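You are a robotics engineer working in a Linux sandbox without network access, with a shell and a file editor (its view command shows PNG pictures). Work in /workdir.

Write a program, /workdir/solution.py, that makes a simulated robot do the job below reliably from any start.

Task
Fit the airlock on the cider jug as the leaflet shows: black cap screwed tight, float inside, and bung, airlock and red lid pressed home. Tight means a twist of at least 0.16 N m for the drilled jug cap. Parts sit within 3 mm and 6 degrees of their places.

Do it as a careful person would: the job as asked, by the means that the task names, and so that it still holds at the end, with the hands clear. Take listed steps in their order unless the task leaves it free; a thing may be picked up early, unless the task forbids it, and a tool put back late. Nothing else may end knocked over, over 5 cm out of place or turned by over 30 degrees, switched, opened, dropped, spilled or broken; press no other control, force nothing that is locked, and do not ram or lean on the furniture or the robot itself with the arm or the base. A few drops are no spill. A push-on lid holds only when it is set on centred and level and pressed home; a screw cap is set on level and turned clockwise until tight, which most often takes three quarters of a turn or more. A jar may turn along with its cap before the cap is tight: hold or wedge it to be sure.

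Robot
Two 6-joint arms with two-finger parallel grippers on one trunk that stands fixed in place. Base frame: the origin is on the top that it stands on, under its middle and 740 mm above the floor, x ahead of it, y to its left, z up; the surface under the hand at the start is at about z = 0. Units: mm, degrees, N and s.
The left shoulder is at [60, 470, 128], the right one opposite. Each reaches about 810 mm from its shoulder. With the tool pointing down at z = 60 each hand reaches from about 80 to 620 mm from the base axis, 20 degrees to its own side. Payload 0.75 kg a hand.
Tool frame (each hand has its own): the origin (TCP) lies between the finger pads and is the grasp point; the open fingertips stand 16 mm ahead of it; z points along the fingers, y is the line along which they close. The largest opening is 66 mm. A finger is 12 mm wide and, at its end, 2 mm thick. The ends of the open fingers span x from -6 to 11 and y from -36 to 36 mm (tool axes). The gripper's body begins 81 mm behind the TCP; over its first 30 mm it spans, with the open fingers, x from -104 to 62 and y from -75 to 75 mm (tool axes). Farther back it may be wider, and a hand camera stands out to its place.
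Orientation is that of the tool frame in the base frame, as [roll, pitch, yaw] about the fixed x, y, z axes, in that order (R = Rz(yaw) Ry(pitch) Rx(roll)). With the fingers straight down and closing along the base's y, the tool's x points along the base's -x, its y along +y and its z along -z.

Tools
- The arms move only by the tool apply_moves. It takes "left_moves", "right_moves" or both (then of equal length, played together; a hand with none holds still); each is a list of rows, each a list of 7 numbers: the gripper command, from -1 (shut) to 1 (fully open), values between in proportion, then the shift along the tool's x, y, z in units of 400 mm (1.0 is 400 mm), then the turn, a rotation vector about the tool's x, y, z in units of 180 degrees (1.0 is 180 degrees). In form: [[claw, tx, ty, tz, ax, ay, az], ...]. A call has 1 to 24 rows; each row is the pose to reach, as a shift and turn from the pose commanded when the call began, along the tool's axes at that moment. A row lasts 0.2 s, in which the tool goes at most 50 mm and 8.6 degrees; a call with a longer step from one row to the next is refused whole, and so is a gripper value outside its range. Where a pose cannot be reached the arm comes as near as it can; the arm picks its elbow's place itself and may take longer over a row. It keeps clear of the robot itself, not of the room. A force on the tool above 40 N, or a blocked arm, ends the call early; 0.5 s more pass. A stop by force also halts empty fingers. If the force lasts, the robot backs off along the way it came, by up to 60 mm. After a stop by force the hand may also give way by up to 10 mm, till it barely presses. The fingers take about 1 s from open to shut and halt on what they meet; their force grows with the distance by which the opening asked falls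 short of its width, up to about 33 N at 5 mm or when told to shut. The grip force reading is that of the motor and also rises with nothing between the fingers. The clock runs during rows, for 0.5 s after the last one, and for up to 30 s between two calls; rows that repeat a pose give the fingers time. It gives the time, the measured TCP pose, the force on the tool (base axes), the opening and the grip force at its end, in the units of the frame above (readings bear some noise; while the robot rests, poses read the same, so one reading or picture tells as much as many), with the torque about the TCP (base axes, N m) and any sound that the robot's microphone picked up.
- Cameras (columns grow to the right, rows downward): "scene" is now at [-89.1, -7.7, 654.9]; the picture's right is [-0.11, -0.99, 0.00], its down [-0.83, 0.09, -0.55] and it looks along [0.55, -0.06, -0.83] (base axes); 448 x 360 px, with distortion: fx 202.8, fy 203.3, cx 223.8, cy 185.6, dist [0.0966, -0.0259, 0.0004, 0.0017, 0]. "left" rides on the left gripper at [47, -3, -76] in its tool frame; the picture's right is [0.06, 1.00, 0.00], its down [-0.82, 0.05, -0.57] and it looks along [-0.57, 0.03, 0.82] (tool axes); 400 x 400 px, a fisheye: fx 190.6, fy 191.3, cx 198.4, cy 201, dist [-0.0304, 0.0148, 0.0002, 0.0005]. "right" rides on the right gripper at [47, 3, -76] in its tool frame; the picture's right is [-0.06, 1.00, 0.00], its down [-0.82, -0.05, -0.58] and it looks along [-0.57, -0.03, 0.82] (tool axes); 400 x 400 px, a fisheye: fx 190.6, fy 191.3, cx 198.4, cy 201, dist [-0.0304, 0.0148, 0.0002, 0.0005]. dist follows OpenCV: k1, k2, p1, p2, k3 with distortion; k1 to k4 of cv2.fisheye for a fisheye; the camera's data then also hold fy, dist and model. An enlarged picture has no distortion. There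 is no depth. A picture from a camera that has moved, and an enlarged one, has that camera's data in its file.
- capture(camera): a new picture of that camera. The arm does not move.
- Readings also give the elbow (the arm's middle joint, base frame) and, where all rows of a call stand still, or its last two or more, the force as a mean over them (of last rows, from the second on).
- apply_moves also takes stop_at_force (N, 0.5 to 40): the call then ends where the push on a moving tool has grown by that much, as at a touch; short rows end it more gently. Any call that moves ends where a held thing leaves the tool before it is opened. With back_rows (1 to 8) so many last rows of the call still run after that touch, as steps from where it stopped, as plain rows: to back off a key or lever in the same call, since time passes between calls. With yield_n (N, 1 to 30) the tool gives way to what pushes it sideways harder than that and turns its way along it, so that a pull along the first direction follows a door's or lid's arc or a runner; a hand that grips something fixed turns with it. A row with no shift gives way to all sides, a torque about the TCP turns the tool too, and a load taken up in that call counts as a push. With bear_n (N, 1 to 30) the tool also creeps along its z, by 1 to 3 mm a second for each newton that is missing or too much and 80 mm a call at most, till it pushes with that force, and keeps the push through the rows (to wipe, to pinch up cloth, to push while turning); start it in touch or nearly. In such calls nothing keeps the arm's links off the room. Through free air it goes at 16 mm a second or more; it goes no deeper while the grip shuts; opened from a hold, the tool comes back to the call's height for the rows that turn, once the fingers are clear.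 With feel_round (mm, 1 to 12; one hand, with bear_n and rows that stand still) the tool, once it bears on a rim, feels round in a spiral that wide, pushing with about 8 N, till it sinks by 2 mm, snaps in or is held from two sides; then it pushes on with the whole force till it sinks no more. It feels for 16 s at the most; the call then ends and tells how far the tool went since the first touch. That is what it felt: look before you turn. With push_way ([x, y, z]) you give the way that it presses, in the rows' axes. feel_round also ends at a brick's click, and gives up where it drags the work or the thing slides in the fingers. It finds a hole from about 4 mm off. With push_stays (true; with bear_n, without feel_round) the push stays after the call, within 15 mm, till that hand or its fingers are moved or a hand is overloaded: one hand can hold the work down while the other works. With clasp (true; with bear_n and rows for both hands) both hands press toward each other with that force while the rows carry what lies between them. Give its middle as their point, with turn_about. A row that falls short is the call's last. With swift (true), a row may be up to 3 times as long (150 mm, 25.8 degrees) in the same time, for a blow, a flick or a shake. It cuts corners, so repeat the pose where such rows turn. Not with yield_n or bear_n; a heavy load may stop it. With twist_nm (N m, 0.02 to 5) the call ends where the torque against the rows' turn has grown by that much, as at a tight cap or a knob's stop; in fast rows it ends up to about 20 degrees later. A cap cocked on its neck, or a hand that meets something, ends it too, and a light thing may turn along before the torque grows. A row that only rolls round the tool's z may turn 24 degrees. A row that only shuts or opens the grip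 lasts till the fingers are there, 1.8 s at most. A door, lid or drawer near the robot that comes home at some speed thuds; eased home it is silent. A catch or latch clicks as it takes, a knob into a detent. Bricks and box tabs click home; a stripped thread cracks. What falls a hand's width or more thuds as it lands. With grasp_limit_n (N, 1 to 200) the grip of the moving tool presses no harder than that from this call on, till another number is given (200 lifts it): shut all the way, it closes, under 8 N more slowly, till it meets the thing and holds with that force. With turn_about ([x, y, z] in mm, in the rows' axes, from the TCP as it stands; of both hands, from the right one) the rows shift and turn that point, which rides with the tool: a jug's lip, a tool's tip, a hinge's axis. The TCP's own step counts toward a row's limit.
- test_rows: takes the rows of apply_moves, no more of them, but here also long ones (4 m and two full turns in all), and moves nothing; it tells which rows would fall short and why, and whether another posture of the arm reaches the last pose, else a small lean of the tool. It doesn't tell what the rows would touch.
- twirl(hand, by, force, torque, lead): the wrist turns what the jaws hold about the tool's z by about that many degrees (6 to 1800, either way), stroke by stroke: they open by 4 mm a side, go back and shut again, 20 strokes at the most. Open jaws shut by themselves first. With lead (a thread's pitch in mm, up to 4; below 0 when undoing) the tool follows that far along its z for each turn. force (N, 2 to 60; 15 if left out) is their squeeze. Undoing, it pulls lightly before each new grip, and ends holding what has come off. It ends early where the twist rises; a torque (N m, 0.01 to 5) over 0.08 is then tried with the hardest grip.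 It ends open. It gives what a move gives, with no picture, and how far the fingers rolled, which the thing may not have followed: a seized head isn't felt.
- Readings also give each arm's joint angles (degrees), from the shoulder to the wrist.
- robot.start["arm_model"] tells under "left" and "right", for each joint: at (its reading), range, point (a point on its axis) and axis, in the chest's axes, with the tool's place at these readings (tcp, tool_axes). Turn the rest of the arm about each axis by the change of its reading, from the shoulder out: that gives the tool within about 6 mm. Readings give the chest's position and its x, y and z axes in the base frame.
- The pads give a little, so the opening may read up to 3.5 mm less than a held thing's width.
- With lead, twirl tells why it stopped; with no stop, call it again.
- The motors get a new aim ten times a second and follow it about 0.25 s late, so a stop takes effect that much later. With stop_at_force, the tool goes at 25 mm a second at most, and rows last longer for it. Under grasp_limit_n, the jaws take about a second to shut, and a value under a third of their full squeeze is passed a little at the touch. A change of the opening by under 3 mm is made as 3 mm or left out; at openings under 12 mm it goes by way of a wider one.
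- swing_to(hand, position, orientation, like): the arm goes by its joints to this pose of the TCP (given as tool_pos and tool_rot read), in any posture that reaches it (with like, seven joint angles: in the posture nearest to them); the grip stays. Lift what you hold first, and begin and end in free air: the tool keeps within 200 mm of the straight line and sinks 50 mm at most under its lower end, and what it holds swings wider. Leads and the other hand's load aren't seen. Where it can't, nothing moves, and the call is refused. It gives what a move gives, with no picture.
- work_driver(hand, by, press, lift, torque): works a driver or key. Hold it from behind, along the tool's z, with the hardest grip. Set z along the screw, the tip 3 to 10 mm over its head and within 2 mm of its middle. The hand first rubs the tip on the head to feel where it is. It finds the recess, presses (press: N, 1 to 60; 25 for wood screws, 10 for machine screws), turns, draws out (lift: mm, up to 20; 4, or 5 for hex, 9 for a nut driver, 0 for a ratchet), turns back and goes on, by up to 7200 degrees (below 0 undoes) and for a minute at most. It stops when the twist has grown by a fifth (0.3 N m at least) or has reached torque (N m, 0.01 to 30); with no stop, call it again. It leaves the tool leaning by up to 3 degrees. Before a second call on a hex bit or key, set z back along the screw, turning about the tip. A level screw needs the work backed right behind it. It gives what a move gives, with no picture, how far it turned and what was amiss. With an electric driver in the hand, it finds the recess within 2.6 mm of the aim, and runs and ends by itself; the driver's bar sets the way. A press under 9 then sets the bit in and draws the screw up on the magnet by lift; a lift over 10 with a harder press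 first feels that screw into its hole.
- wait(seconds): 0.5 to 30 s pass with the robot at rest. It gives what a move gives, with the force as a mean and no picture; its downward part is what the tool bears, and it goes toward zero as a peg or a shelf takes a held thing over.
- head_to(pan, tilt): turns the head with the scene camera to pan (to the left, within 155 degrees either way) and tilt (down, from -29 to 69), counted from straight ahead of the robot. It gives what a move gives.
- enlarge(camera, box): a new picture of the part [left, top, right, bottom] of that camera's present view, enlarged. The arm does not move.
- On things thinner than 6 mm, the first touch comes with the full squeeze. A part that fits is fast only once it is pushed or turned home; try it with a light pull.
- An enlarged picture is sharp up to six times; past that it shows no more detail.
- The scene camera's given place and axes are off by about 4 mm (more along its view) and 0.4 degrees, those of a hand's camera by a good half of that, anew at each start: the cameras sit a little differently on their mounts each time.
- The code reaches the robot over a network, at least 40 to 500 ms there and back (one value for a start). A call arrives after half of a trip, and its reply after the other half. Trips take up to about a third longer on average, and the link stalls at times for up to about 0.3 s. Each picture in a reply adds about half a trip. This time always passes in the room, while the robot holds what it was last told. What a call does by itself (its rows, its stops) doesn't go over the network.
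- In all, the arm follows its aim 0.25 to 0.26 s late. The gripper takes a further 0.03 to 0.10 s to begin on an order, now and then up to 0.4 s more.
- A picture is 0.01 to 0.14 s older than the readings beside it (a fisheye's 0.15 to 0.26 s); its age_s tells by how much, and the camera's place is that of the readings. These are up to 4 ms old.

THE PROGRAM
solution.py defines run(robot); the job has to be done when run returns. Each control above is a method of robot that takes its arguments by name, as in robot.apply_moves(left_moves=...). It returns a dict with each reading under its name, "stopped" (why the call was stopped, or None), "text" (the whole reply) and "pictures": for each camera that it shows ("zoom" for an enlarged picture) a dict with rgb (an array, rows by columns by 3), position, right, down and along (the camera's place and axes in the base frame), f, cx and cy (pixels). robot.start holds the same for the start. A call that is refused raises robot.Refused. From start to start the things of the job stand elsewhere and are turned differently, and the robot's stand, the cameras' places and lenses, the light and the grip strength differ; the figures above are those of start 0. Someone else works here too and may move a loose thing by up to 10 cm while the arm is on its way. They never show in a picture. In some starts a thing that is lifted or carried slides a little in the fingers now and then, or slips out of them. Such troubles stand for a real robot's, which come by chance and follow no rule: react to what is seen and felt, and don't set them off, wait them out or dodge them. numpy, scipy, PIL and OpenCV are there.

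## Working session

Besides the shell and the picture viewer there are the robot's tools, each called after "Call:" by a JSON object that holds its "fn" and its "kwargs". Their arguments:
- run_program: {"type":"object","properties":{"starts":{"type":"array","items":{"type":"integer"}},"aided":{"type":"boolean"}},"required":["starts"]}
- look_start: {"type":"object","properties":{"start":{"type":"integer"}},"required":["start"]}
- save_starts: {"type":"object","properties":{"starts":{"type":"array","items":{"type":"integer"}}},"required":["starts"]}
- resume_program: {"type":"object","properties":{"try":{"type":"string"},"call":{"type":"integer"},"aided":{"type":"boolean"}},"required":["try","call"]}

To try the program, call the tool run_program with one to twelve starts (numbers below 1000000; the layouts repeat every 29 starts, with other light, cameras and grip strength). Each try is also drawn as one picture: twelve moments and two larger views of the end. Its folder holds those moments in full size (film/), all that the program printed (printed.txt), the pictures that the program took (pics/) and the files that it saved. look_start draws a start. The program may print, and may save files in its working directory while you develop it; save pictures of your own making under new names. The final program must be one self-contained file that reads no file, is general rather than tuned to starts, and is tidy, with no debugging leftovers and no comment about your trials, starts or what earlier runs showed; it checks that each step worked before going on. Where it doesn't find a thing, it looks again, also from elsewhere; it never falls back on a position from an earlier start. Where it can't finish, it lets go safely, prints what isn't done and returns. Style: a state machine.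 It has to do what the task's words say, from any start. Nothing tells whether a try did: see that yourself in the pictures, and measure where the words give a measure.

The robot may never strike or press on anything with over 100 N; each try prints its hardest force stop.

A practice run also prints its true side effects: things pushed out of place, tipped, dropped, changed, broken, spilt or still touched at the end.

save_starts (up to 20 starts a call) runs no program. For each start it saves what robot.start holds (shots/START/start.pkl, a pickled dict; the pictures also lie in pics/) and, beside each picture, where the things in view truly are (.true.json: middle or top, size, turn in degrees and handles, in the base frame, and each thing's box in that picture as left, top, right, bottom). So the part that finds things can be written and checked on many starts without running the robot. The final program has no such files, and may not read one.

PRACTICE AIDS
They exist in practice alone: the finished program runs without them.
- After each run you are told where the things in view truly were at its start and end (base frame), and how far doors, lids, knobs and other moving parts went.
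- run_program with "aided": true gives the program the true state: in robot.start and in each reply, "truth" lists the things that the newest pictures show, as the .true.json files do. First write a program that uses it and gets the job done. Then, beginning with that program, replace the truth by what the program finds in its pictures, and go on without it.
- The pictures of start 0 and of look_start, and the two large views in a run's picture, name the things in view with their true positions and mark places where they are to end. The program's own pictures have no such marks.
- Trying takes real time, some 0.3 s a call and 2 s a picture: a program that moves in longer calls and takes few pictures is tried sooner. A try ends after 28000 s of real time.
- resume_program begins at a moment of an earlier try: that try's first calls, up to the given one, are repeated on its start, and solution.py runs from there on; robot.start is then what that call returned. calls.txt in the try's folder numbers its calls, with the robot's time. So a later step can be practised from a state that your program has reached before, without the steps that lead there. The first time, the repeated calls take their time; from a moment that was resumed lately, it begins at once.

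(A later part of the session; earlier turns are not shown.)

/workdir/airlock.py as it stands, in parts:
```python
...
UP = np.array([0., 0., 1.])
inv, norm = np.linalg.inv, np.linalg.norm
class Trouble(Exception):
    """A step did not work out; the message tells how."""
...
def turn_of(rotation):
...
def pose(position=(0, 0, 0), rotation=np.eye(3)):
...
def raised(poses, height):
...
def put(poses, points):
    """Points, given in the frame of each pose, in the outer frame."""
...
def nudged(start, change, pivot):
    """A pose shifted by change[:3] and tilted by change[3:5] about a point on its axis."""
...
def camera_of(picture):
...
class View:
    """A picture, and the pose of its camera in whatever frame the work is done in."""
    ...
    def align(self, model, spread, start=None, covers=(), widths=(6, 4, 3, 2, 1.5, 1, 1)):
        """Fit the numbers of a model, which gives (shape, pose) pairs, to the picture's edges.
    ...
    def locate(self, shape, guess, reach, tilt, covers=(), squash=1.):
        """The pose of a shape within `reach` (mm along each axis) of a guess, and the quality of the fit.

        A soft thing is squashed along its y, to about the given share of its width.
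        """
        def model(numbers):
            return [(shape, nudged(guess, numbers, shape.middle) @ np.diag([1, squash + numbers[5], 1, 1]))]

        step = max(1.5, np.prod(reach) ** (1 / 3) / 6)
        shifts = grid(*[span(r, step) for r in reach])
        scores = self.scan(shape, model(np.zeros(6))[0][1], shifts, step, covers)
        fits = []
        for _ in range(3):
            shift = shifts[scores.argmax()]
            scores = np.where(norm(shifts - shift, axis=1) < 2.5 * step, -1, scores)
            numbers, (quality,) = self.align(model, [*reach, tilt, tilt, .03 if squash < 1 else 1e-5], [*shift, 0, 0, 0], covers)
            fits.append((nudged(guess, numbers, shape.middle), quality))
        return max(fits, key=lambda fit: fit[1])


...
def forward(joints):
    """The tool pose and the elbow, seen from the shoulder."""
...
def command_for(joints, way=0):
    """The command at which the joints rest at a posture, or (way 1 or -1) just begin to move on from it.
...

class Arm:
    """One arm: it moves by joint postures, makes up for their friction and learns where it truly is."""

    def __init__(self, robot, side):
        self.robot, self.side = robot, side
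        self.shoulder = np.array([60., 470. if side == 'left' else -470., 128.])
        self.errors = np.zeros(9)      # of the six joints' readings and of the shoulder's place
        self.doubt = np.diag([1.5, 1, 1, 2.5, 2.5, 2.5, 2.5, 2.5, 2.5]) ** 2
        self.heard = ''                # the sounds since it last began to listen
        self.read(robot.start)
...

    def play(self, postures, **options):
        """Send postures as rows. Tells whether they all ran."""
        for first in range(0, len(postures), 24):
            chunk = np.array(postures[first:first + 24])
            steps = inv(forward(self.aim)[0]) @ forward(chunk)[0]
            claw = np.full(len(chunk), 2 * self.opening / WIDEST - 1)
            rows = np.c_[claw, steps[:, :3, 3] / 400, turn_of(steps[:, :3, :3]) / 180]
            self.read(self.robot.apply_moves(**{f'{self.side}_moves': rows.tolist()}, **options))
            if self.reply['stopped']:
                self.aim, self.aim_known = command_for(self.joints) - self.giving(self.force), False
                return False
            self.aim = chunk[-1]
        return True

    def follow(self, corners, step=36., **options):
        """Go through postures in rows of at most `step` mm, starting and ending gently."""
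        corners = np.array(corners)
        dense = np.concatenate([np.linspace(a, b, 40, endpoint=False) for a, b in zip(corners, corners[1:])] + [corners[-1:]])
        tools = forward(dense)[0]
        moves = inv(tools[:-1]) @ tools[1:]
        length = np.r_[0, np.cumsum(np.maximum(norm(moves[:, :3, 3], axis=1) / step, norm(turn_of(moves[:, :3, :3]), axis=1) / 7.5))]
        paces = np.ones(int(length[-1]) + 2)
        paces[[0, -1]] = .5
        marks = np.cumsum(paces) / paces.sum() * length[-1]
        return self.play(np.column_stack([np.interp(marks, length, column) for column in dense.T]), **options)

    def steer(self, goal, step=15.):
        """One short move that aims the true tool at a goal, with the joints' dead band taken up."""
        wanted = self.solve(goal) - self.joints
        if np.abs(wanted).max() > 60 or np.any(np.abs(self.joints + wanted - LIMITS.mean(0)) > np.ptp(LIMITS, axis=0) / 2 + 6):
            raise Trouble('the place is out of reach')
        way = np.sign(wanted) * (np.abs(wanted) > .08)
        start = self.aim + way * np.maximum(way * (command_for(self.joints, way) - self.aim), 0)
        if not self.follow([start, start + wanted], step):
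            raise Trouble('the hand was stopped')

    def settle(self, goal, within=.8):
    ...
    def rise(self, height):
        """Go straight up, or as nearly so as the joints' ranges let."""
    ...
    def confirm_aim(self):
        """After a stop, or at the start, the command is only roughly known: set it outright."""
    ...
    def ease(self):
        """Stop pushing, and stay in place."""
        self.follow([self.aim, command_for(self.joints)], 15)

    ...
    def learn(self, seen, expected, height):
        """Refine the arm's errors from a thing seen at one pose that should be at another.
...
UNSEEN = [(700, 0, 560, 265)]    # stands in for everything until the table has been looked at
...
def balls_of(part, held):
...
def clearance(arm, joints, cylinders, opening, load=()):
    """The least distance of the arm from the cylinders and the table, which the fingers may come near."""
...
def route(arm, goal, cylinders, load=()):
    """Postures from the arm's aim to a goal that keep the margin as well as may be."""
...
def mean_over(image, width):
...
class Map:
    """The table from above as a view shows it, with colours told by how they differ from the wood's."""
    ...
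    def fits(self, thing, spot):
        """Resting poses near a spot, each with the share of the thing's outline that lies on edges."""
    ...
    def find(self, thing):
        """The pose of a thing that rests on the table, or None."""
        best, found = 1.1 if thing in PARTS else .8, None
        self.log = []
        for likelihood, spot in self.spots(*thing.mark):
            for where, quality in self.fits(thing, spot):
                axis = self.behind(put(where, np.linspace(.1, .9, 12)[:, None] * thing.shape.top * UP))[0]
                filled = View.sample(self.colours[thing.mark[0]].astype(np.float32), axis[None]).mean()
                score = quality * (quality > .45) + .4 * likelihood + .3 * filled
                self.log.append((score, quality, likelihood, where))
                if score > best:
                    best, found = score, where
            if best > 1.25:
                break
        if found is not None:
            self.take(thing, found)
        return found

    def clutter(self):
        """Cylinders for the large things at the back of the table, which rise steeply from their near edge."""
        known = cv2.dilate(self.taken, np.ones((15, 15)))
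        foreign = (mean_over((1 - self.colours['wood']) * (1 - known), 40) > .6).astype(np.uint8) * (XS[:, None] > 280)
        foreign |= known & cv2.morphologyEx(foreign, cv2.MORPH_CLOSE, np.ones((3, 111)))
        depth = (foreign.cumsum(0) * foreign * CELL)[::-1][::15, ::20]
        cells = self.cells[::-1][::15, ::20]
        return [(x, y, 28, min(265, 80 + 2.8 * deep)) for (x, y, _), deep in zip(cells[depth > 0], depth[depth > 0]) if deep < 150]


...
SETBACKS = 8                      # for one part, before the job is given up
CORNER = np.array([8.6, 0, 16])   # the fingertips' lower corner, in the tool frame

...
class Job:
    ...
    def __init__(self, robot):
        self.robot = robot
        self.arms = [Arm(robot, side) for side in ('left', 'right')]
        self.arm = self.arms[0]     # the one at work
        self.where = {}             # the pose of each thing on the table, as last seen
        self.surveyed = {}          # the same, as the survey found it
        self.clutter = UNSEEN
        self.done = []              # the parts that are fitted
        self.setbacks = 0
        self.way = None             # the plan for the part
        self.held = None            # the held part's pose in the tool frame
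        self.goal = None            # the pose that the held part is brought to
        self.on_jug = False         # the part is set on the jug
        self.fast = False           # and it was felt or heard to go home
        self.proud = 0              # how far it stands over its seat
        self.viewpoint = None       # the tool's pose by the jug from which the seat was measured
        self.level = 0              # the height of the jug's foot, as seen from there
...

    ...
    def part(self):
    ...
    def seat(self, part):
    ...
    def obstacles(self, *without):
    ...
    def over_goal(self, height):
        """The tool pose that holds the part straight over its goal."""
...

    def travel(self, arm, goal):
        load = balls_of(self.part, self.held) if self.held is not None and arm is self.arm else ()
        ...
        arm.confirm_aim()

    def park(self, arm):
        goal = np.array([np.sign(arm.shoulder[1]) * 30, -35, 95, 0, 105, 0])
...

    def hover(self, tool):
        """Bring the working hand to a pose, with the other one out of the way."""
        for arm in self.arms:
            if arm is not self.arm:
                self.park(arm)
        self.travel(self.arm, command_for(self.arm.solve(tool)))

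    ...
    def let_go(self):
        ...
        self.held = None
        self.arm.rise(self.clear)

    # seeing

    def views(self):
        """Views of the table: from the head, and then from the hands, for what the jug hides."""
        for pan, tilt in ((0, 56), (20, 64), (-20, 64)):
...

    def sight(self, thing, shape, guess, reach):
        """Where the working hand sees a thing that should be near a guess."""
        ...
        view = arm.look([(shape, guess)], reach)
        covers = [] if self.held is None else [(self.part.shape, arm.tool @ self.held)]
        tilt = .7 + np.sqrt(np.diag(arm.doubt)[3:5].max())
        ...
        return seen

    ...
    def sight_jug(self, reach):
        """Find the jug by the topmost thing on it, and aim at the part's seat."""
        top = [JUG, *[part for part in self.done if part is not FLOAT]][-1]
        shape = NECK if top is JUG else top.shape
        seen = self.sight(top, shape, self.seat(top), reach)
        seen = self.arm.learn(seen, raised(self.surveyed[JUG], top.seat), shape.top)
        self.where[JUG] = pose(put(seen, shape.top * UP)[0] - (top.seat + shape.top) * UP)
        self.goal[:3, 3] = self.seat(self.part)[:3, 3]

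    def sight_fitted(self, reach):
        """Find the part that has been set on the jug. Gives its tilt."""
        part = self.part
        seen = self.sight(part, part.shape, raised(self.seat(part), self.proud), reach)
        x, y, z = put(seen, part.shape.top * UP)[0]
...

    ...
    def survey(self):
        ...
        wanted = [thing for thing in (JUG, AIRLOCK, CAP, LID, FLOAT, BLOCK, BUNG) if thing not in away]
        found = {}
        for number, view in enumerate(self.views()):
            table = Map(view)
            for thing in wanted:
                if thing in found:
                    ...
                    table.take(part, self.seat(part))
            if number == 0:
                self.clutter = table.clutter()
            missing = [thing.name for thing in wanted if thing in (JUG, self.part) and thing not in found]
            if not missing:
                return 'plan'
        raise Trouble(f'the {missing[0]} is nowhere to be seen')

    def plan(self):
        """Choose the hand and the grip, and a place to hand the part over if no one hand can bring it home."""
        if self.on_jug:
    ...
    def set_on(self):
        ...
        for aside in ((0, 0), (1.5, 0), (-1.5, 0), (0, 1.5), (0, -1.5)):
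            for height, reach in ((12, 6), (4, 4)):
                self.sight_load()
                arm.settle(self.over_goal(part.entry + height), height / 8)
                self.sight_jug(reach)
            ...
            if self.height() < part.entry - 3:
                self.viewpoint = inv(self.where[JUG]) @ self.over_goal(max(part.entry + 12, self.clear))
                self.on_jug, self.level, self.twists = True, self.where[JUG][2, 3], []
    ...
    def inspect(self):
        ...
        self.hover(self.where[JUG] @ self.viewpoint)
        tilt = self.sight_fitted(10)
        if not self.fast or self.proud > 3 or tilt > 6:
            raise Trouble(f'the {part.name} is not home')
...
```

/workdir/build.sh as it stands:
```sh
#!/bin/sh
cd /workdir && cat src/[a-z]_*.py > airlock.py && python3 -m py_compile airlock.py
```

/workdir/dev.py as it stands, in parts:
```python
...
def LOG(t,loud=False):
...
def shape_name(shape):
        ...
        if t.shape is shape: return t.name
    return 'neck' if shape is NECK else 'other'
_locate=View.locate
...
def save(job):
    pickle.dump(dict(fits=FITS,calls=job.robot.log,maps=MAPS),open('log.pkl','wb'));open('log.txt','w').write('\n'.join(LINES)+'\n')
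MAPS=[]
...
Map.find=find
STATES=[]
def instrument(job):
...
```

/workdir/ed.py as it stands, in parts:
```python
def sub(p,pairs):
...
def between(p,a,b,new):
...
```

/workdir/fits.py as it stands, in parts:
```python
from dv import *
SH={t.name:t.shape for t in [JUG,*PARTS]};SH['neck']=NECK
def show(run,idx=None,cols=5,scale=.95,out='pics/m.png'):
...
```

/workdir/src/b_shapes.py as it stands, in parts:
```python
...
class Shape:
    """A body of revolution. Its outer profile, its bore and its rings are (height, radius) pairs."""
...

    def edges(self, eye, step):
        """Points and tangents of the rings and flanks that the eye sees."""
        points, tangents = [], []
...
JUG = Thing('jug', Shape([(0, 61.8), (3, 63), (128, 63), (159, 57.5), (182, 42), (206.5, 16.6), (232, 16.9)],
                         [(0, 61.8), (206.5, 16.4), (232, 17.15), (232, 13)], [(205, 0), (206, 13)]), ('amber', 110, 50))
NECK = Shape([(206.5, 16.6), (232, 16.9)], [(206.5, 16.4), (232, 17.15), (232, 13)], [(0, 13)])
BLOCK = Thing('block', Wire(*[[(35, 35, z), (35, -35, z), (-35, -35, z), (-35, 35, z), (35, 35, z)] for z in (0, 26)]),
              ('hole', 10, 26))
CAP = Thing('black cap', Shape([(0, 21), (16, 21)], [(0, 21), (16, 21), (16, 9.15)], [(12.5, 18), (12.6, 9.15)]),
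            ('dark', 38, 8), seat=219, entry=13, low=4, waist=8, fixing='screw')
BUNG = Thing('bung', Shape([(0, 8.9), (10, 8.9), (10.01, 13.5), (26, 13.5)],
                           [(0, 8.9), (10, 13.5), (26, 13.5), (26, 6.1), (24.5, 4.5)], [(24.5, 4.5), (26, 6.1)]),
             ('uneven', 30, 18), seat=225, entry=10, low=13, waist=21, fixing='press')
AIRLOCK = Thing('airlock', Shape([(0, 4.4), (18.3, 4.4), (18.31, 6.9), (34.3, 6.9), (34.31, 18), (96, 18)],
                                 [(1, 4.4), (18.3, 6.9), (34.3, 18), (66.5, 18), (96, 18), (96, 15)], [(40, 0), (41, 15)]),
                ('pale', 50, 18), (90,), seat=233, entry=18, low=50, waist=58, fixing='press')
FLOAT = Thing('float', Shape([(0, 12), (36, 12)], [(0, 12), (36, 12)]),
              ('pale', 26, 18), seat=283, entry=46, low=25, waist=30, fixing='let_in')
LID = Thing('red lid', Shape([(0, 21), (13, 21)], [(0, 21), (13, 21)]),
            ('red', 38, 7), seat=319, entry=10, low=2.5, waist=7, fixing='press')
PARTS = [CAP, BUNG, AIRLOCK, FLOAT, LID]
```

```bash
cd /workdir && cat > /tmp/e.py <<'E'
import sys; sys.path.insert(0,'/workdir')
from ed import *
sub('src/b_shapes.py',[
('''    def edges(self, eye, step):
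        """Points and tangents of the rings''','''    def swollen(self, where, by):
        """A pose that also makes the body larger all round."""
        scale = np.diag([1 + by / self.radius, 1 + by / self.radius, 1 + by / self.middle, 1])
        return where @ pose(-by * UP) @ scale

    def edges(self, eye, step):
        """Points and tangents of the rings'''),
('''PARTS = [CAP, BUNG, AIRLOCK, FLOAT, LID]
''','''PARTS = [CAP, BUNG, AIRLOCK, FLOAT, LID]
# What the hand sights of each thing in the stack: of the jug its neck, of the float its top.
IN_STACK = {part: part.shape for part in PARTS} | {
    JUG: Shape([(206.5, 16.6), (232, 16.9)], [(206.5, 16.4), (232, 17.15), (232, 13)], [(0, 13)]),
    FLOAT: Shape([(35, 12), (36, 12)], [(36, 12)])}
'''),
('''NECK = Shape([(206.5, 16.6), (232, 16.9)], [(206.5, 16.4), (232, 17.15), (232, 13)], [(0, 13)])
''',''),
])
sub('src/c_vision.py',[
('''        for _ in range(3):
            shift = shifts[scores.argmax()]
            scores = np.where(norm(shifts - shift, axis=1) < 2.5 * step, -1, scores)
            numbers, (quality,) = self.align(model, [*reach, tilt, tilt, .03 if squash < 1 else 1e-5], [*shift, 0, 0, 0], covers)
            fits.append((nudged(guess, numbers, shape.middle), quality))
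''','''        while len(fits) < 12 and scores.max() >= 0:
            shift = shifts[scores.argmax()]
            scores = np.where(norm(shifts - shift, axis=1) < 1.5 * step, -1, scores)
            numbers, (quality,) = self.align(model, [*reach, tilt, tilt, .03 if squash < 1 else 1e-5], [*shift, 0, 0, 0], covers)
            fits.append((nudged(guess, numbers, shape.middle), quality))
            if quality > .75 and len(fits) > 1:
                break
''')])
between('src/d_arm.py','    def follow(self','    def steer(self','')
sub('src/d_arm.py',[
('''class Arm:
''','''def paced(corners, step):
    """Postures through corners in rows of at most `step` mm, starting and ending gently."""
    corners = np.array(corners)
    dense = np.concatenate([np.linspace(a, b, 40, endpoint=False) for a, b in zip(corners, corners[1:])] + [corners[-1:]])
    tools = forward(dense)[0]
    moves = inv(tools[:-1]) @ tools[1:]
    rows = np.maximum(norm(moves[:, :3, 3], axis=1) / step, norm(turn_of(moves[:, :3, :3]), axis=1) / 7.5)
    length = np.r_[0, np.cumsum(rows)]
    paces = np.ones(int(length[-1]) + 2)
    paces[[0, -1]] = .5
    marks = np.cumsum(paces) / paces.sum() * length[-1]
    return np.column_stack([np.interp(marks, length, column) for column in dense.T])


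class Arm:
'''),
('def play(self, postures, **options):','def play(self, postures):'),
("rows.tolist()}, **options))","rows.tolist()}))"),
('def steer(self, goal, step=15.):','def steer(self, goal):'),
('if not self.follow([start, start + wanted], step):','if not self.play(paced([start, start + wanted], 15)):'),
('self.follow([self.aim, command_for(self.joints)], 15)','self.play(paced([self.aim, command_for(self.joints)], 15))'),
])
sub('src/f_survey.py',[('        self.log = []\n',''),('                self.log.append((score, quality, likelihood, where))\n',''),
('''    def clutter(self):''','''    def gained(self, colour, earlier, spot, reach):
        """How fully a colour has newly come to fill some patch near a spot, since an earlier map."""
        new = self.colours[colour] - cv2.dilate(earlier.colours[colour], np.ones((9, 9)))
        return mean_over(new.clip(0), 40)[norm(self.cells - spot, axis=-1) < reach].max()

    def clutter(self):''')])
between('src/g_job.py','    def travel(self','    def park(self','''    def by_jug(self, arm, postures):
        """Whether postures take the arm where the jug could stand after someone has moved it."""
        x, y, _ = self.where[JUG][:3, 3]
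        return clearance(arm, postures, [(x, y, JUG.shape.radius + SHIFT, JUG.shape.top)], arm.gap) < 10

    def travel(self, arm, goal):
        """Move along a clear way. Beside the jug, go in short legs and see before each that it is still there."""
        load = balls_of(self.part, self.held) if self.held is not None and arm is self.arm else ()
        postures = paced(route(arm, goal, self.obstacles(), load), 36)
        halts = np.flatnonzero(self.by_jug(arm, postures))[::2] if self.table else []
        for number, leg in enumerate(np.split(postures, halts)):
            if number and self.jug_has_moved():
                raise Trouble('the jug has been moved')
            if not arm.play(leg):
                raise Trouble('the hand was stopped on its way')
        arm.confirm_aim()

''')
sub('src/g_job.py',[
("CORNER = ","SHIFT = 100.                      # how far someone else may move a thing\nCORNER = "),
("        self.clutter = UNSEEN\n","        self.clutter = UNSEEN\n        self.table = None           # the survey's map, as long as it can be trusted\n"),
('''    def sight(self, thing, shape, guess, reach):''','''    def jug_has_moved(self):
        picture = self.robot.capture(camera='scene')['pictures']['scene']
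        table = Map(View(picture, camera_of(picture)))
        behind = self.surveyed[JUG][:3, 3] + .2 * (self.surveyed[JUG][:3, 3] - table.view.eye) * [1, 1, 0]
        return table.gained('amber', self.table, behind, 200) > .5

    def sight(self, thing, shape, guess, reach):'''),
("covers = [] if self.held is None else [(self.part.shape, arm.tool @ self.held)]",
 "load = self.part.shape\n        covers = [] if self.held is None else [(load, load.swollen(arm.tool @ self.held, 1.5))]"),
('''        shape = NECK if top is JUG else top.shape
        seen = self.sight(top, shape, self.seat(top), reach)
        seen = self.arm.learn(seen, raised(self.surveyed[JUG], top.seat), shape.top)
        self.where[JUG] = pose(put(seen, shape.top * UP)[0] - (top.seat + shape.top) * UP)
''','''        seen = self.sight(top, IN_STACK[top], self.seat(top), reach)
        seen = self.arm.learn(seen, raised(self.surveyed[JUG], top.seat), top.shape.top)
        self.where[JUG] = pose(put(seen, top.shape.top * UP)[0] - (top.seat + top.shape.top) * UP)
'''),
("seen = self.sight(part, part.shape, raised(self.seat(part), self.proud), reach)","seen = self.sight(part, IN_STACK[part], raised(self.seat(part), self.proud), reach)"),
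('''        for arm in self.arms:
            self.park(arm)
        away =''','''        self.table = None
        for arm in self.arms:
            self.park(arm)
        away ='''),
('''        found = {}
        for number, view in enumerate(self.views()):
            table = Map(view)
''','''        found, maps = {}, []
        for view in self.views():
            table = Map(view)
            maps.append(table)
'''),
('''            if number == 0:
                self.clutter = table.clutter()
''','''            self.clutter = maps[0].clutter()
'''),
('''            if not missing:
                return 'plan'
''','''            if not missing:
                if len(maps) > 1:
                    self.robot.head_to(pan=0, tilt=56)
                self.table = maps[0]
                return 'plan'
'''),
("for height, reach in ((12, 6), (4, 4)):","for height, reach in ((24, 8), (4, 1.4)):"),
("arm.settle(self.over_goal(part.entry + height), height / 8)","arm.settle(self.over_goal(part.entry + height), .4 + height / 16)"),
("self.over_goal(max(part.entry + 12, self.clear))","self.over_goal(max(part.entry + 24, self.clear))"),
('''        tilt = self.sight_fitted(10)
        if not self.fast or self.proud > 3 or tilt > 6:''','''        if part is FLOAT:
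            self.sight_jug(10)
            self.level = self.where[JUG][2, 3]
        tilt = self.sight_fitted(4 if part is FLOAT else 10)
        if not self.fast or self.proud > 4 or tilt > 6:'''),
('''        arm.rise(self.clear)
        return 'survey'
''','''        arm.rise(self.clear)
        for _ in range(5):
            if JUG in self.where and self.by_jug(arm, arm.joints):
                arm.rise(50)
        return 'survey'
'''),
])
sub('dev.py',[("return 'neck' if shape is NECK else 'other'","return 'neck' if shape is IN_STACK[JUG] else 'crown' if shape is IN_STACK[FLOAT] else 'other'"),
("STATES=[]","""_gained=Map.gained
WATCH=[]
def gained(self,colour,earlier,spot,reach):
    g=_gained(self,colour,earlier,spot,reach)
    if SPY[0] is not None:
        LOG(f'   watch#{len(WATCH)} c{SPY[0].n} {g:.2f}');WATCH.append((self.view.picture,len(MAPS)-1,spot,SPY[0].truth.get('cider jug')))
    return g
Map.gained=gained
STATES=[]"""),("maps=MAPS)","maps=MAPS,watch=WATCH)")])
sub('fits.py',[("SH['neck']=NECK","SH['neck']=IN_STACK[JUG];SH['crown']=IN_STACK[FLOAT]")])
E
python3 /tmp/e.py && ./build.sh && grep -n "follow\|NECK" airlock.py; cat sv3.py | head -30; python3 - <<'E'
import pickle
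s=pickle.load(open('/workdir/shots/1/start.pkl','rb'));print({k:(v if k!='rgb' else v.shape) for k,v in s['pictures']['scene'].items()})
E
```

```text
from sv0 import *
N={v:k for k,v in NAMES.items()};N[BLOCK]='airlock block'
ims=[]
sel=eval(sys.argv[1]) if len(sys.argv)>1 else range(1000)
for n,P,T in data():
    if n not in sel: continue
    t0=time.process_time();v=stitched(P[1:]);m=Map(v);out=[];W={}
    for th in (JUG,AIRLOCK,CAP,LID,FLOAT,BLOCK,BUNG):
        w=m.find(th);W[th]=w
        f=sorted(m.log,key=lambda f:-f[0]);c=lambda w:put(w,th.shape.middle*UP)[0]
        other=[g for g in f if norm(c(g[3])-c(f[0][3]))>25 or g[3][:3,2]@f[0][3][:3,2]<0]
        e=norm((c(w)-T[N[th]]['centre'])[:2]) if w is not None and N[th] in T else np.nan
        ye=angle_between(w[:3,2],truepose(T[N[th]])[:3,2]) if th is AIRLOCK and w is not None and N[th] in T else None
        out.append(f"{th.name[-4:]} {f[0][1]:.2f}/{f[0][2]:.2f}|{other[0][0] if other else 0:.2f} e{e:.0f}"+(f' y{ye:.0f}' if ye is not None else '') if f else th.name+' NONE')
    C=m.clutter();print(n,' '.join(out),len(C),f'{time.process_time()-t0:.1f}s')
    im=v.sample(v.rgb,v.pixels(m.cells)).copy()
    for x,y,r,top in C: cv2.circle(im,(int((y-YS[0])/2),int((x-XS[0])/2)),int(r/2),(int(top/265*255),0,255-int(top/265*255)),1)
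    for th,w in W.items():
        if w is not None:
            p=put(w,v.outline(th.shape,w)[0]);p=v.eye+(p-v.eye)*v.eye[2]/(v.eye[2]-p[:,2:])
            for x,y,_ in p: cv2.circle(im,(int(round((y-YS[0])/2)),int(round((x-XS[0])/2))),0,(0,255,0),-1)
    ims.append(label(im[::-1,::-1].copy(),str(n)))
tiles(ims[:15],3,'pics/r1.png')
if len(ims)>15: tiles(ims[15:],3,'pics/r2.png')
{'position': array([-8.870e+01, -3.000e-01,  6.547e+02]), 'right': array([-0.0047, -1.    ,  0.    ]), 'down': array([-0.8335,  0.0039, -0.5524]), 'along': array([ 0.5524, -0.0026, -0.8335]), 'f': 181.4, 'cx': 223.8, 'cy': 185.6, 'fy': 181.9, 'dist': array([ 0.0966, -0.0259,  0.0004,  0.0017,  0.    ]), 'model': 'radial', 'age_s': 0.085, 'rgb': (360, 448, 3)}
```

Call:
{"fn": "run_program", "kwargs": {"starts": [1,25,145,147,150,151,153,154,155,156,157,158], "aided": true}}

```text
start 1: the program ran to its end; ended at 512 s after 457 calls; force stops 0; side effects: none; picture: runs/019_start1/film.png
truly, at the start (base frame, mm): cider jug middle [323.0, 226.0, 116.0], turned -66.0 degrees; airlock float middle [349.0, -230.0, 18.0], turned 119.0 degrees; drilled jug cap middle [332.0, -29.0, 8.0], turned -14.0 degrees; rubber bung middle [129.0, -106.0, 13.0], turned -95.0 degrees; airlock middle [243.0, -36.0, 18.0], turned -72.0 degrees; airlock lid middle [293.0, -358.0, 7.0], turned -168.0 degrees; leaflet middle [554.0, 332.0, 133.0], turned -83.0 degrees; airlock block middle [200.0, -220.0, 13.0], turned -90.0 degrees; scrumpy bottle middle [640.0, -550.0, 125.0], turned -76.0 degrees; scrumpy bottle middle [620.0, -650.0, 125.0], turned -101.0 degrees
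truly, at the end (base frame, mm): cider jug middle [324.0, 228.0, 116.0], turned -90.0 degrees; airlock float middle [324.0, 230.0, 301.0], turned 137.0 degrees; drilled jug cap middle [324.0, 228.0, 227.0], turned -116.0 degrees; rubber bung middle [324.0, 228.0, 238.0], turned -12.0 degrees; airlock middle [324.0, 228.0, 282.0], turned 107.0 degrees; airlock lid middle [324.0, 228.0, 326.0], turned 72.0 degrees
   MOVED c375 airlock lid [287.0, -357.0, 61.0]->[428.0, 19.0, 60.0]
   MOVED c377 airlock lid [429.0, 19.0, 60.0]->[401.0, 87.0, 62.0]
   MOVED c379 airlock lid [401.0, 88.0, 62.0]->[395.0, 101.0, 64.0]
The airlock is fitted.

start 25: the program ran to its end; ended at 526 s after 465 calls; force stops 0; side effects: none; picture: runs/019_start25/film.png
truly, at the start (base frame, mm): cider jug middle [246.0, 326.0, 116.0], turned 127.0 degrees; airlock float middle [47.0, -95.0, 18.0], turned 84.0 degrees; drilled jug cap middle [200.0, 142.0, 8.0], turned -102.0 degrees; rubber bung middle [321.0, 36.0, 13.0], turned 63.0 degrees; airlock middle [277.0, -355.0, 18.0], turned -80.0 degrees; airlock lid middle [114.0, -299.0, 7.0], turned -121.0 degrees; leaflet middle [557.0, 361.0, 133.0], turned -91.0 degrees; scrumpy bottle middle [590.0, -500.0, 125.0], turned -76.0 degrees; scrumpy bottle middle [570.0, -600.0, 125.0], turned -101.0 degrees
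truly, at the end (base frame, mm): cider jug middle [245.0, 326.0, 116.0], turned 127.0 degrees; drilled jug cap middle [245.0, 326.0, 227.0], turned -133.0 degrees; rubber bung middle [245.0, 326.0, 238.0], turned 2.0 degrees; airlock middle [245.0, 326.0, 282.0], turned 125.0 degrees; airlock lid middle [245.0, 326.0, 326.0], turned 18.0 degrees; scrumpy bottle middle [570.0, -600.0, 125.0], turned -101.0 degrees
   MOVED c232 airlock [281.0, -355.0, 70.0]->[236.0, 98.0, 69.0]
The airlock is fitted.

start 145: the program ran to its end; ended at 387 s after 357 calls; force stops 0; side effects: none; picture: runs/019_start145/film.png
truly, at the start (base frame, mm): cider jug middle [387.0, 188.0, 116.0], turned 100.0 degrees; airlock float middle [357.0, -224.0, 18.0], turned 42.0 degrees; drilled jug cap middle [92.0, 63.0, 8.0], turned -71.0 degrees; rubber bung middle [268.0, 137.0, 13.0], turned -5.0 degrees; airlock middle [158.0, -282.0, 18.0], turned 76.0 degrees; airlock lid middle [167.0, 106.0, 7.0], turned 0.0 degrees; airlock block middle [200.0, -120.0, 13.0], turned -90.0 degrees; leaflet middle [591.0, 428.0, 133.0], turned -91.0 degrees
truly, at the end (base frame, mm): cider jug middle [386.0, 188.0, 116.0], turned 97.0 degrees; airlock float middle [388.0, 186.0, 301.0], turned 66.0 degrees; drilled jug cap middle [386.0, 188.0, 227.0], turned -34.0 degrees; rubber bung middle [386.0, 188.0, 238.0], turned -23.0 degrees; airlock middle [386.0, 188.0, 282.0], turned -85.0 degrees; airlock lid middle [386.0, 188.0, 326.0], turned -20.0 degrees
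The airlock is fitted.

start 147: the program ran to its end; ended at 500 s after 387 calls; force stops 0; side effects: none; picture: runs/019_start147/film.png
truly, at the start (base frame, mm): cider jug middle [227.0, 29.0, 116.0], turned -30.0 degrees; airlock float middle [383.0, -295.0, 18.0], turned 93.0 degrees; drilled jug cap middle [313.0, 171.0, 8.0], turned -130.0 degrees; rubber bung middle [242.0, 161.0, 13.0], turned -126.0 degrees; airlock middle [391.0, -50.0, 18.0], turned 152.0 degrees; airlock lid middle [344.0, -128.0, 7.0], turned 171.0 degrees; airlock block middle [250.0, -170.0, 13.0], turned -90.0 degrees; leaflet middle [583.0, 254.0, 133.0], turned -88.0 degrees
truly, at the end (base frame, mm): cider jug middle [229.0, 29.0, 116.0], turned -40.0 degrees; airlock float middle [231.0, 30.0, 301.0], turned 75.0 degrees; drilled jug cap middle [229.0, 29.0, 227.0], turned -115.0 degrees; rubber bung middle [229.0, 29.0, 238.0], turned -92.0 degrees; airlock middle [229.0, 29.0, 282.0], turned -143.0 degrees; airlock lid middle [229.0, 29.0, 326.0], turned 120.0 degrees
carry: the jug has been moved
The airlock is fitted.

start 150: the program ran to its end; ended at 510 s after 392 calls; force stops 0; side effects: none; picture: runs/019_start150/film.png
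truly, at the start (base frame, mm): cider jug middle [330.0, -114.0, 116.0], turned -161.0 degrees; airlock float middle [386.0, -265.0, 18.0], turned 150.0 degrees; drilled jug cap middle [301.0, 79.0, 8.0], turned -154.0 degrees; rubber bung middle [447.0, 92.0, 13.0], turned -125.0 degrees; airlock middle [334.0, -287.0, 18.0], turned 87.0 degrees; airlock lid middle [457.0, -298.0, 7.0], turned -6.0 degrees; airlock block middle [250.0, -270.0, 13.0], turned -90.0 degrees; leaflet middle [647.0, 232.0, 133.0], turned -91.0 degrees; scrumpy bottle middle [690.0, -600.0, 125.0], turned -76.0 degrees
truly, at the end (base frame, mm): cider jug middle [328.0, -114.0, 116.0], turned -168.0 degrees; drilled jug cap middle [328.0, -114.0, 227.0], turned -70.0 degrees; rubber bung middle [328.0, -114.0, 238.0], turned 133.0 degrees; airlock middle [328.0, -114.0, 282.0], turned -140.0 degrees; airlock lid middle [328.0, -114.0, 326.0], turned -48.0 degrees
set_on: the jug is not where it was
   MOVED c232 airlock [334.0, -287.0, 18.0]->[336.0, -342.0, 18.0]
   MOVED c233 airlock [336.0, -342.0, 18.0]->[337.0, -383.0, 18.0]
pick: the airlock is not where it was
The airlock is fitted.

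start 151: the program ran to its end; ended at 494 s after 423 calls; force stops 0; side effects: none; picture: runs/019_start151/film.png
truly, at the start (base frame, mm): cider jug middle [359.0, 108.0, 116.0], turned -147.0 degrees; airlock float middle [163.0, 33.0, 18.0], turned 67.0 degrees; drilled jug cap middle [271.0, 317.0, 8.0], turned -45.0 degrees; rubber bung middle [336.0, 401.0, 13.0], turned -17.0 degrees; airlock middle [92.0, -250.0, 18.0], turned -145.0 degrees; airlock lid middle [357.0, -51.0, 7.0], turned -104.0 degrees; airlock block middle [250.0, -120.0, 13.0], turned -90.0 degrees; leaflet middle [607.0, 445.0, 133.0], turned -100.0 degrees
truly, at the end (base frame, mm): cider jug middle [360.0, 109.0, 116.0], turned -148.0 degrees; airlock float middle [361.0, 111.0, 301.0], turned 48.0 degrees; drilled jug cap middle [360.0, 109.0, 227.0], turned 126.0 degrees; rubber bung middle [360.0, 109.0, 238.0], turned -48.0 degrees; airlock middle [360.0, 109.0, 282.0], turned -105.0 degrees; airlock lid middle [360.0, 109.0, 326.0], turned -154.0 degrees
set_on: the bung is not where it was
The airlock is fitted.

start 153: the program ran to its end; ended at 416 s after 330 calls; force stops 0; side effects: none; picture: runs/019_start153/film.png
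truly, at the start (base frame, mm): cider jug middle [356.0, -164.0, 116.0], turned 41.0 degrees; airlock float middle [127.0, -96.0, 18.0], turned 36.0 degrees; drilled jug cap middle [262.0, 139.0, 8.0], turned -102.0 degrees; rubber bung middle [84.0, 174.0, 13.0], turned 103.0 degrees; airlock middle [168.0, 50.0, 18.0], turned -134.0 degrees; airlock lid middle [90.0, -228.0, 7.0], turned -50.0 degrees; airlock block middle [200.0, -70.0, 13.0], turned -90.0 degrees
truly, at the end (base frame, mm): cider jug middle [308.0, -219.0, 116.0], turned 39.0 degrees; airlock float middle [127.0, -96.0, 18.0], turned 36.0 degrees; drilled jug cap middle [308.0, -219.0, 227.0], turned -84.0 degrees; rubber bung middle [308.0, -219.0, 238.0], turned 87.0 degrees; airlock middle [193.0, -395.0, 18.0], turned -90.0 degrees; airlock lid middle [90.0, -228.0, 7.0], turned -50.0 degrees
   MOVED c12 cider jug [356.0, -164.0, 116.0]->[320.0, -205.0, 116.0]
pick: the jug has been moved
   MOVED c14 cider jug [320.0, -206.0, 116.0]->[309.0, -219.0, 116.0]
   !! call 181 heard pop
   !! call 231 heard thud
inspect: the airlock is not where it was
inspect: the airlock is not where it was
inspect: the airlock is not where it was
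inspect: the airlock is not where it was
inspect: the airlock is not where it was
inspect: the airlock is not where it was
inspect: the airlock is not where it was
inspect: the airlock is not where it was
inspect: the airlock is not where it was
Not fitted: airlock, float, red lid.

start 154: the program ran to its end; ended at 465 s after 387 calls; force stops 0; side effects: none; picture: runs/019_start154/film.png
truly, at the start (base frame, mm): cider jug middle [296.0, 18.0, 116.0], turned 78.0 degrees; airlock float middle [257.0, -94.0, 18.0], turned -145.0 degrees; drilled jug cap middle [273.0, 351.0, 8.0], turned 158.0 degrees; rubber bung middle [303.0, 128.0, 13.0], turned 57.0 degrees; airlock middle [185.0, -335.0, 18.0], turned -117.0 degrees; airlock lid middle [78.0, -69.0, 7.0], turned -7.0 degrees; airlock block middle [200.0, -170.0, 13.0], turned -90.0 degrees; leaflet middle [567.0, 221.0, 133.0], turned -79.0 degrees
truly, at the end (base frame, mm): cider jug middle [295.0, 18.0, 116.0], turned 78.0 degrees; drilled jug cap middle [295.0, 18.0, 227.0], turned 98.0 degrees; rubber bung middle [295.0, 18.0, 238.0], turned 158.0 degrees; airlock middle [295.0, 18.0, 282.0], turned -151.0 degrees; airlock lid middle [295.0, 18.0, 326.0], turned -88.0 degrees
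   MOVED c16 drilled jug cap [273.0, 351.0, 8.0]->[338.0, 338.0, 8.0]
pick: the black cap is not where it was
The airlock is fitted.

start 155: the program ran to its end; ended at 500 s after 362 calls; force stops 0; side effects: none; picture: runs/019_start155/film.png
truly, at the start (base frame, mm): cider jug middle [319.0, 154.0, 116.0], turned 67.0 degrees; airlock float middle [105.0, -284.0, 18.0], turned 46.0 degrees; drilled jug cap middle [125.0, 127.0, 8.0], turned 148.0 degrees; rubber bung middle [107.0, -43.0, 13.0], turned 19.0 degrees; airlock middle [492.0, -299.0, 18.0], turned 58.0 degrees; airlock lid middle [309.0, -138.0, 7.0], turned 60.0 degrees; airlock block middle [250.0, -270.0, 13.0], turned -90.0 degrees; leaflet middle [582.0, 69.0, 133.0], turned -83.0 degrees
truly, at the end (base frame, mm): cider jug middle [320.0, 155.0, 116.0], turned 55.0 degrees; airlock float middle [105.0, -284.0, 18.0], turned 46.0 degrees; drilled jug cap middle [320.0, 155.0, 227.0], turned 67.0 degrees; rubber bung middle [184.0, -34.0, 13.0], turned 80.0 degrees; airlock middle [492.0, -299.0, 18.0], turned 58.0 degrees; airlock lid middle [309.0, -138.0, 7.0], turned 60.0 degrees
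   MOVED c162 rubber bung [117.0, -41.0, 13.0]->[173.0, -30.0, 14.0]
pick: the bung is not where it was
pick: the bung is not where it was
pick: the bung is not where it was
pick: the bung is not where it was
pick: the bung is not where it was
pick: the bung is not where it was
pick: the bung is not where it was
pick: the bung is not where it was
pick: the bung is not where it was
Not fitted: bung, airlock, float, red lid.

start 156: the program ran to its end; ended at 522 s after 480 calls; force stops 0; side effects: none; picture: runs/019_start156/film.png
truly, at the start (base frame, mm): cider jug middle [430.0, 54.0, 116.0], turned -19.0 degrees; airlock float middle [318.0, -68.0, 18.0], turned 141.0 degrees; drilled jug cap middle [199.0, -136.0, 8.0], turned -67.0 degrees; rubber bung middle [60.0, 140.0, 13.0], turned -144.0 degrees; airlock middle [159.0, 8.0, 18.0], turned 37.0 degrees; airlock lid middle [277.0, -328.0, 7.0], turned -97.0 degrees; airlock block middle [250.0, -220.0, 13.0], turned -90.0 degrees; leaflet middle [630.0, 199.0, 133.0], turned -90.0 degrees
truly, at the end (base frame, mm): cider jug middle [429.0, 54.0, 116.0], turned -20.0 degrees; airlock float middle [431.0, 54.0, 301.0], turned 90.0 degrees; drilled jug cap middle [429.0, 54.0, 227.0], turned -38.0 degrees; rubber bung middle [429.0, 54.0, 238.0], turned -162.0 degrees; airlock middle [429.0, 54.0, 282.0], turned -172.0 degrees; airlock lid middle [429.0, 54.0, 326.0], turned 52.0 degrees
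   MOVED c258 airlock [159.0, 8.0, 18.0]->[210.0, 19.0, 18.0]
pick: the airlock is not where it was
   MOVED c405 airlock lid [322.0, -55.0, 60.0]->[308.0, -9.0, 61.0]
The airlock is fitted.

start 157: the program ran to its end; ended at 505 s after 430 calls; force stops 0; side effects: none; picture: runs/019_start157/film.png
truly, at the start (base frame, mm): cider jug middle [425.0, -59.0, 116.0], turned 136.0 degrees; airlock float middle [141.0, -211.0, 18.0], turned -169.0 degrees; drilled jug cap middle [197.0, 253.0, 8.0], turned -163.0 degrees; rubber bung middle [105.0, -9.0, 13.0], turned 160.0 degrees; airlock middle [335.0, 85.0, 18.0], turned 15.0 degrees; airlock lid middle [264.0, -14.0, 7.0], turned 46.0 degrees; leaflet middle [613.0, 340.0, 133.0], turned -105.0 degrees; airlock block middle [250.0, -170.0, 13.0], turned -90.0 degrees
truly, at the end (base frame, mm): cider jug middle [428.0, -58.0, 116.0], turned 107.0 degrees; airlock float middle [428.0, -59.0, 301.0], turned -129.0 degrees; drilled jug cap middle [428.0, -58.0, 227.0], turned -95.0 degrees; rubber bung middle [428.0, -58.0, 238.0], turned 111.0 degrees; airlock middle [428.0, -58.0, 282.0], turned -135.0 degrees; airlock lid middle [428.0, -58.0, 326.0], turned 106.0 degrees
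   MOVED c325 airlock float [141.0, -211.0, 18.0]->[149.0, -181.0, 18.0]
   MOVED c326 airlock float [149.0, -181.0, 18.0]->[157.0, -152.0, 18.0]
   MOVED c327 airlock float [157.0, -152.0, 18.0]->[165.0, -120.0, 18.0]
pick: the float is not where it was
The airlock is fitted.

start 158: the program ran to its end; ended at 770 s after 540 calls; force stops 0; side effects: none; picture: runs/019_start158/film.png
truly, at the start (base frame, mm): cider jug middle [374.0, 158.0, 116.0], turned 145.0 degrees; airlock float middle [194.0, -53.0, 18.0], turned -4.0 degrees; drilled jug cap middle [148.0, 185.0, 8.0], turned 124.0 degrees; rubber bung middle [241.0, 210.0, 13.0], turned 82.0 degrees; airlock middle [225.0, 69.0, 18.0], turned -58.0 degrees; airlock lid middle [289.0, -105.0, 7.0], turned 5.0 degrees; leaflet middle [610.0, 319.0, 133.0], turned -90.0 degrees; scrumpy bottle middle [640.0, -500.0, 125.0], turned -76.0 degrees; scrumpy bottle middle [620.0, -600.0, 125.0], turned -101.0 degrees; airlock block middle [200.0, -170.0, 13.0], turned -90.0 degrees
truly, at the end (base frame, mm): cider jug middle [375.0, 159.0, 116.0], turned 142.0 degrees; drilled jug cap middle [375.0, 159.0, 227.0], turned 138.0 degrees; rubber bung middle [375.0, 159.0, 238.0], turned 38.0 degrees; airlock middle [375.0, 159.0, 282.0], turned 176.0 degrees; airlock lid middle [375.0, 159.0, 326.0], turned 56.0 degrees
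   MOVED c20 drilled jug cap [148.0, 185.0, 8.0]->[179.0, 224.0, 8.0]
   MOVED c21 drilled jug cap [179.0, 224.0, 8.0]->[209.0, 262.0, 8.0]
pick: the black cap is not where it was
set_on: the bung does not go in
The airlock is fitted.
```

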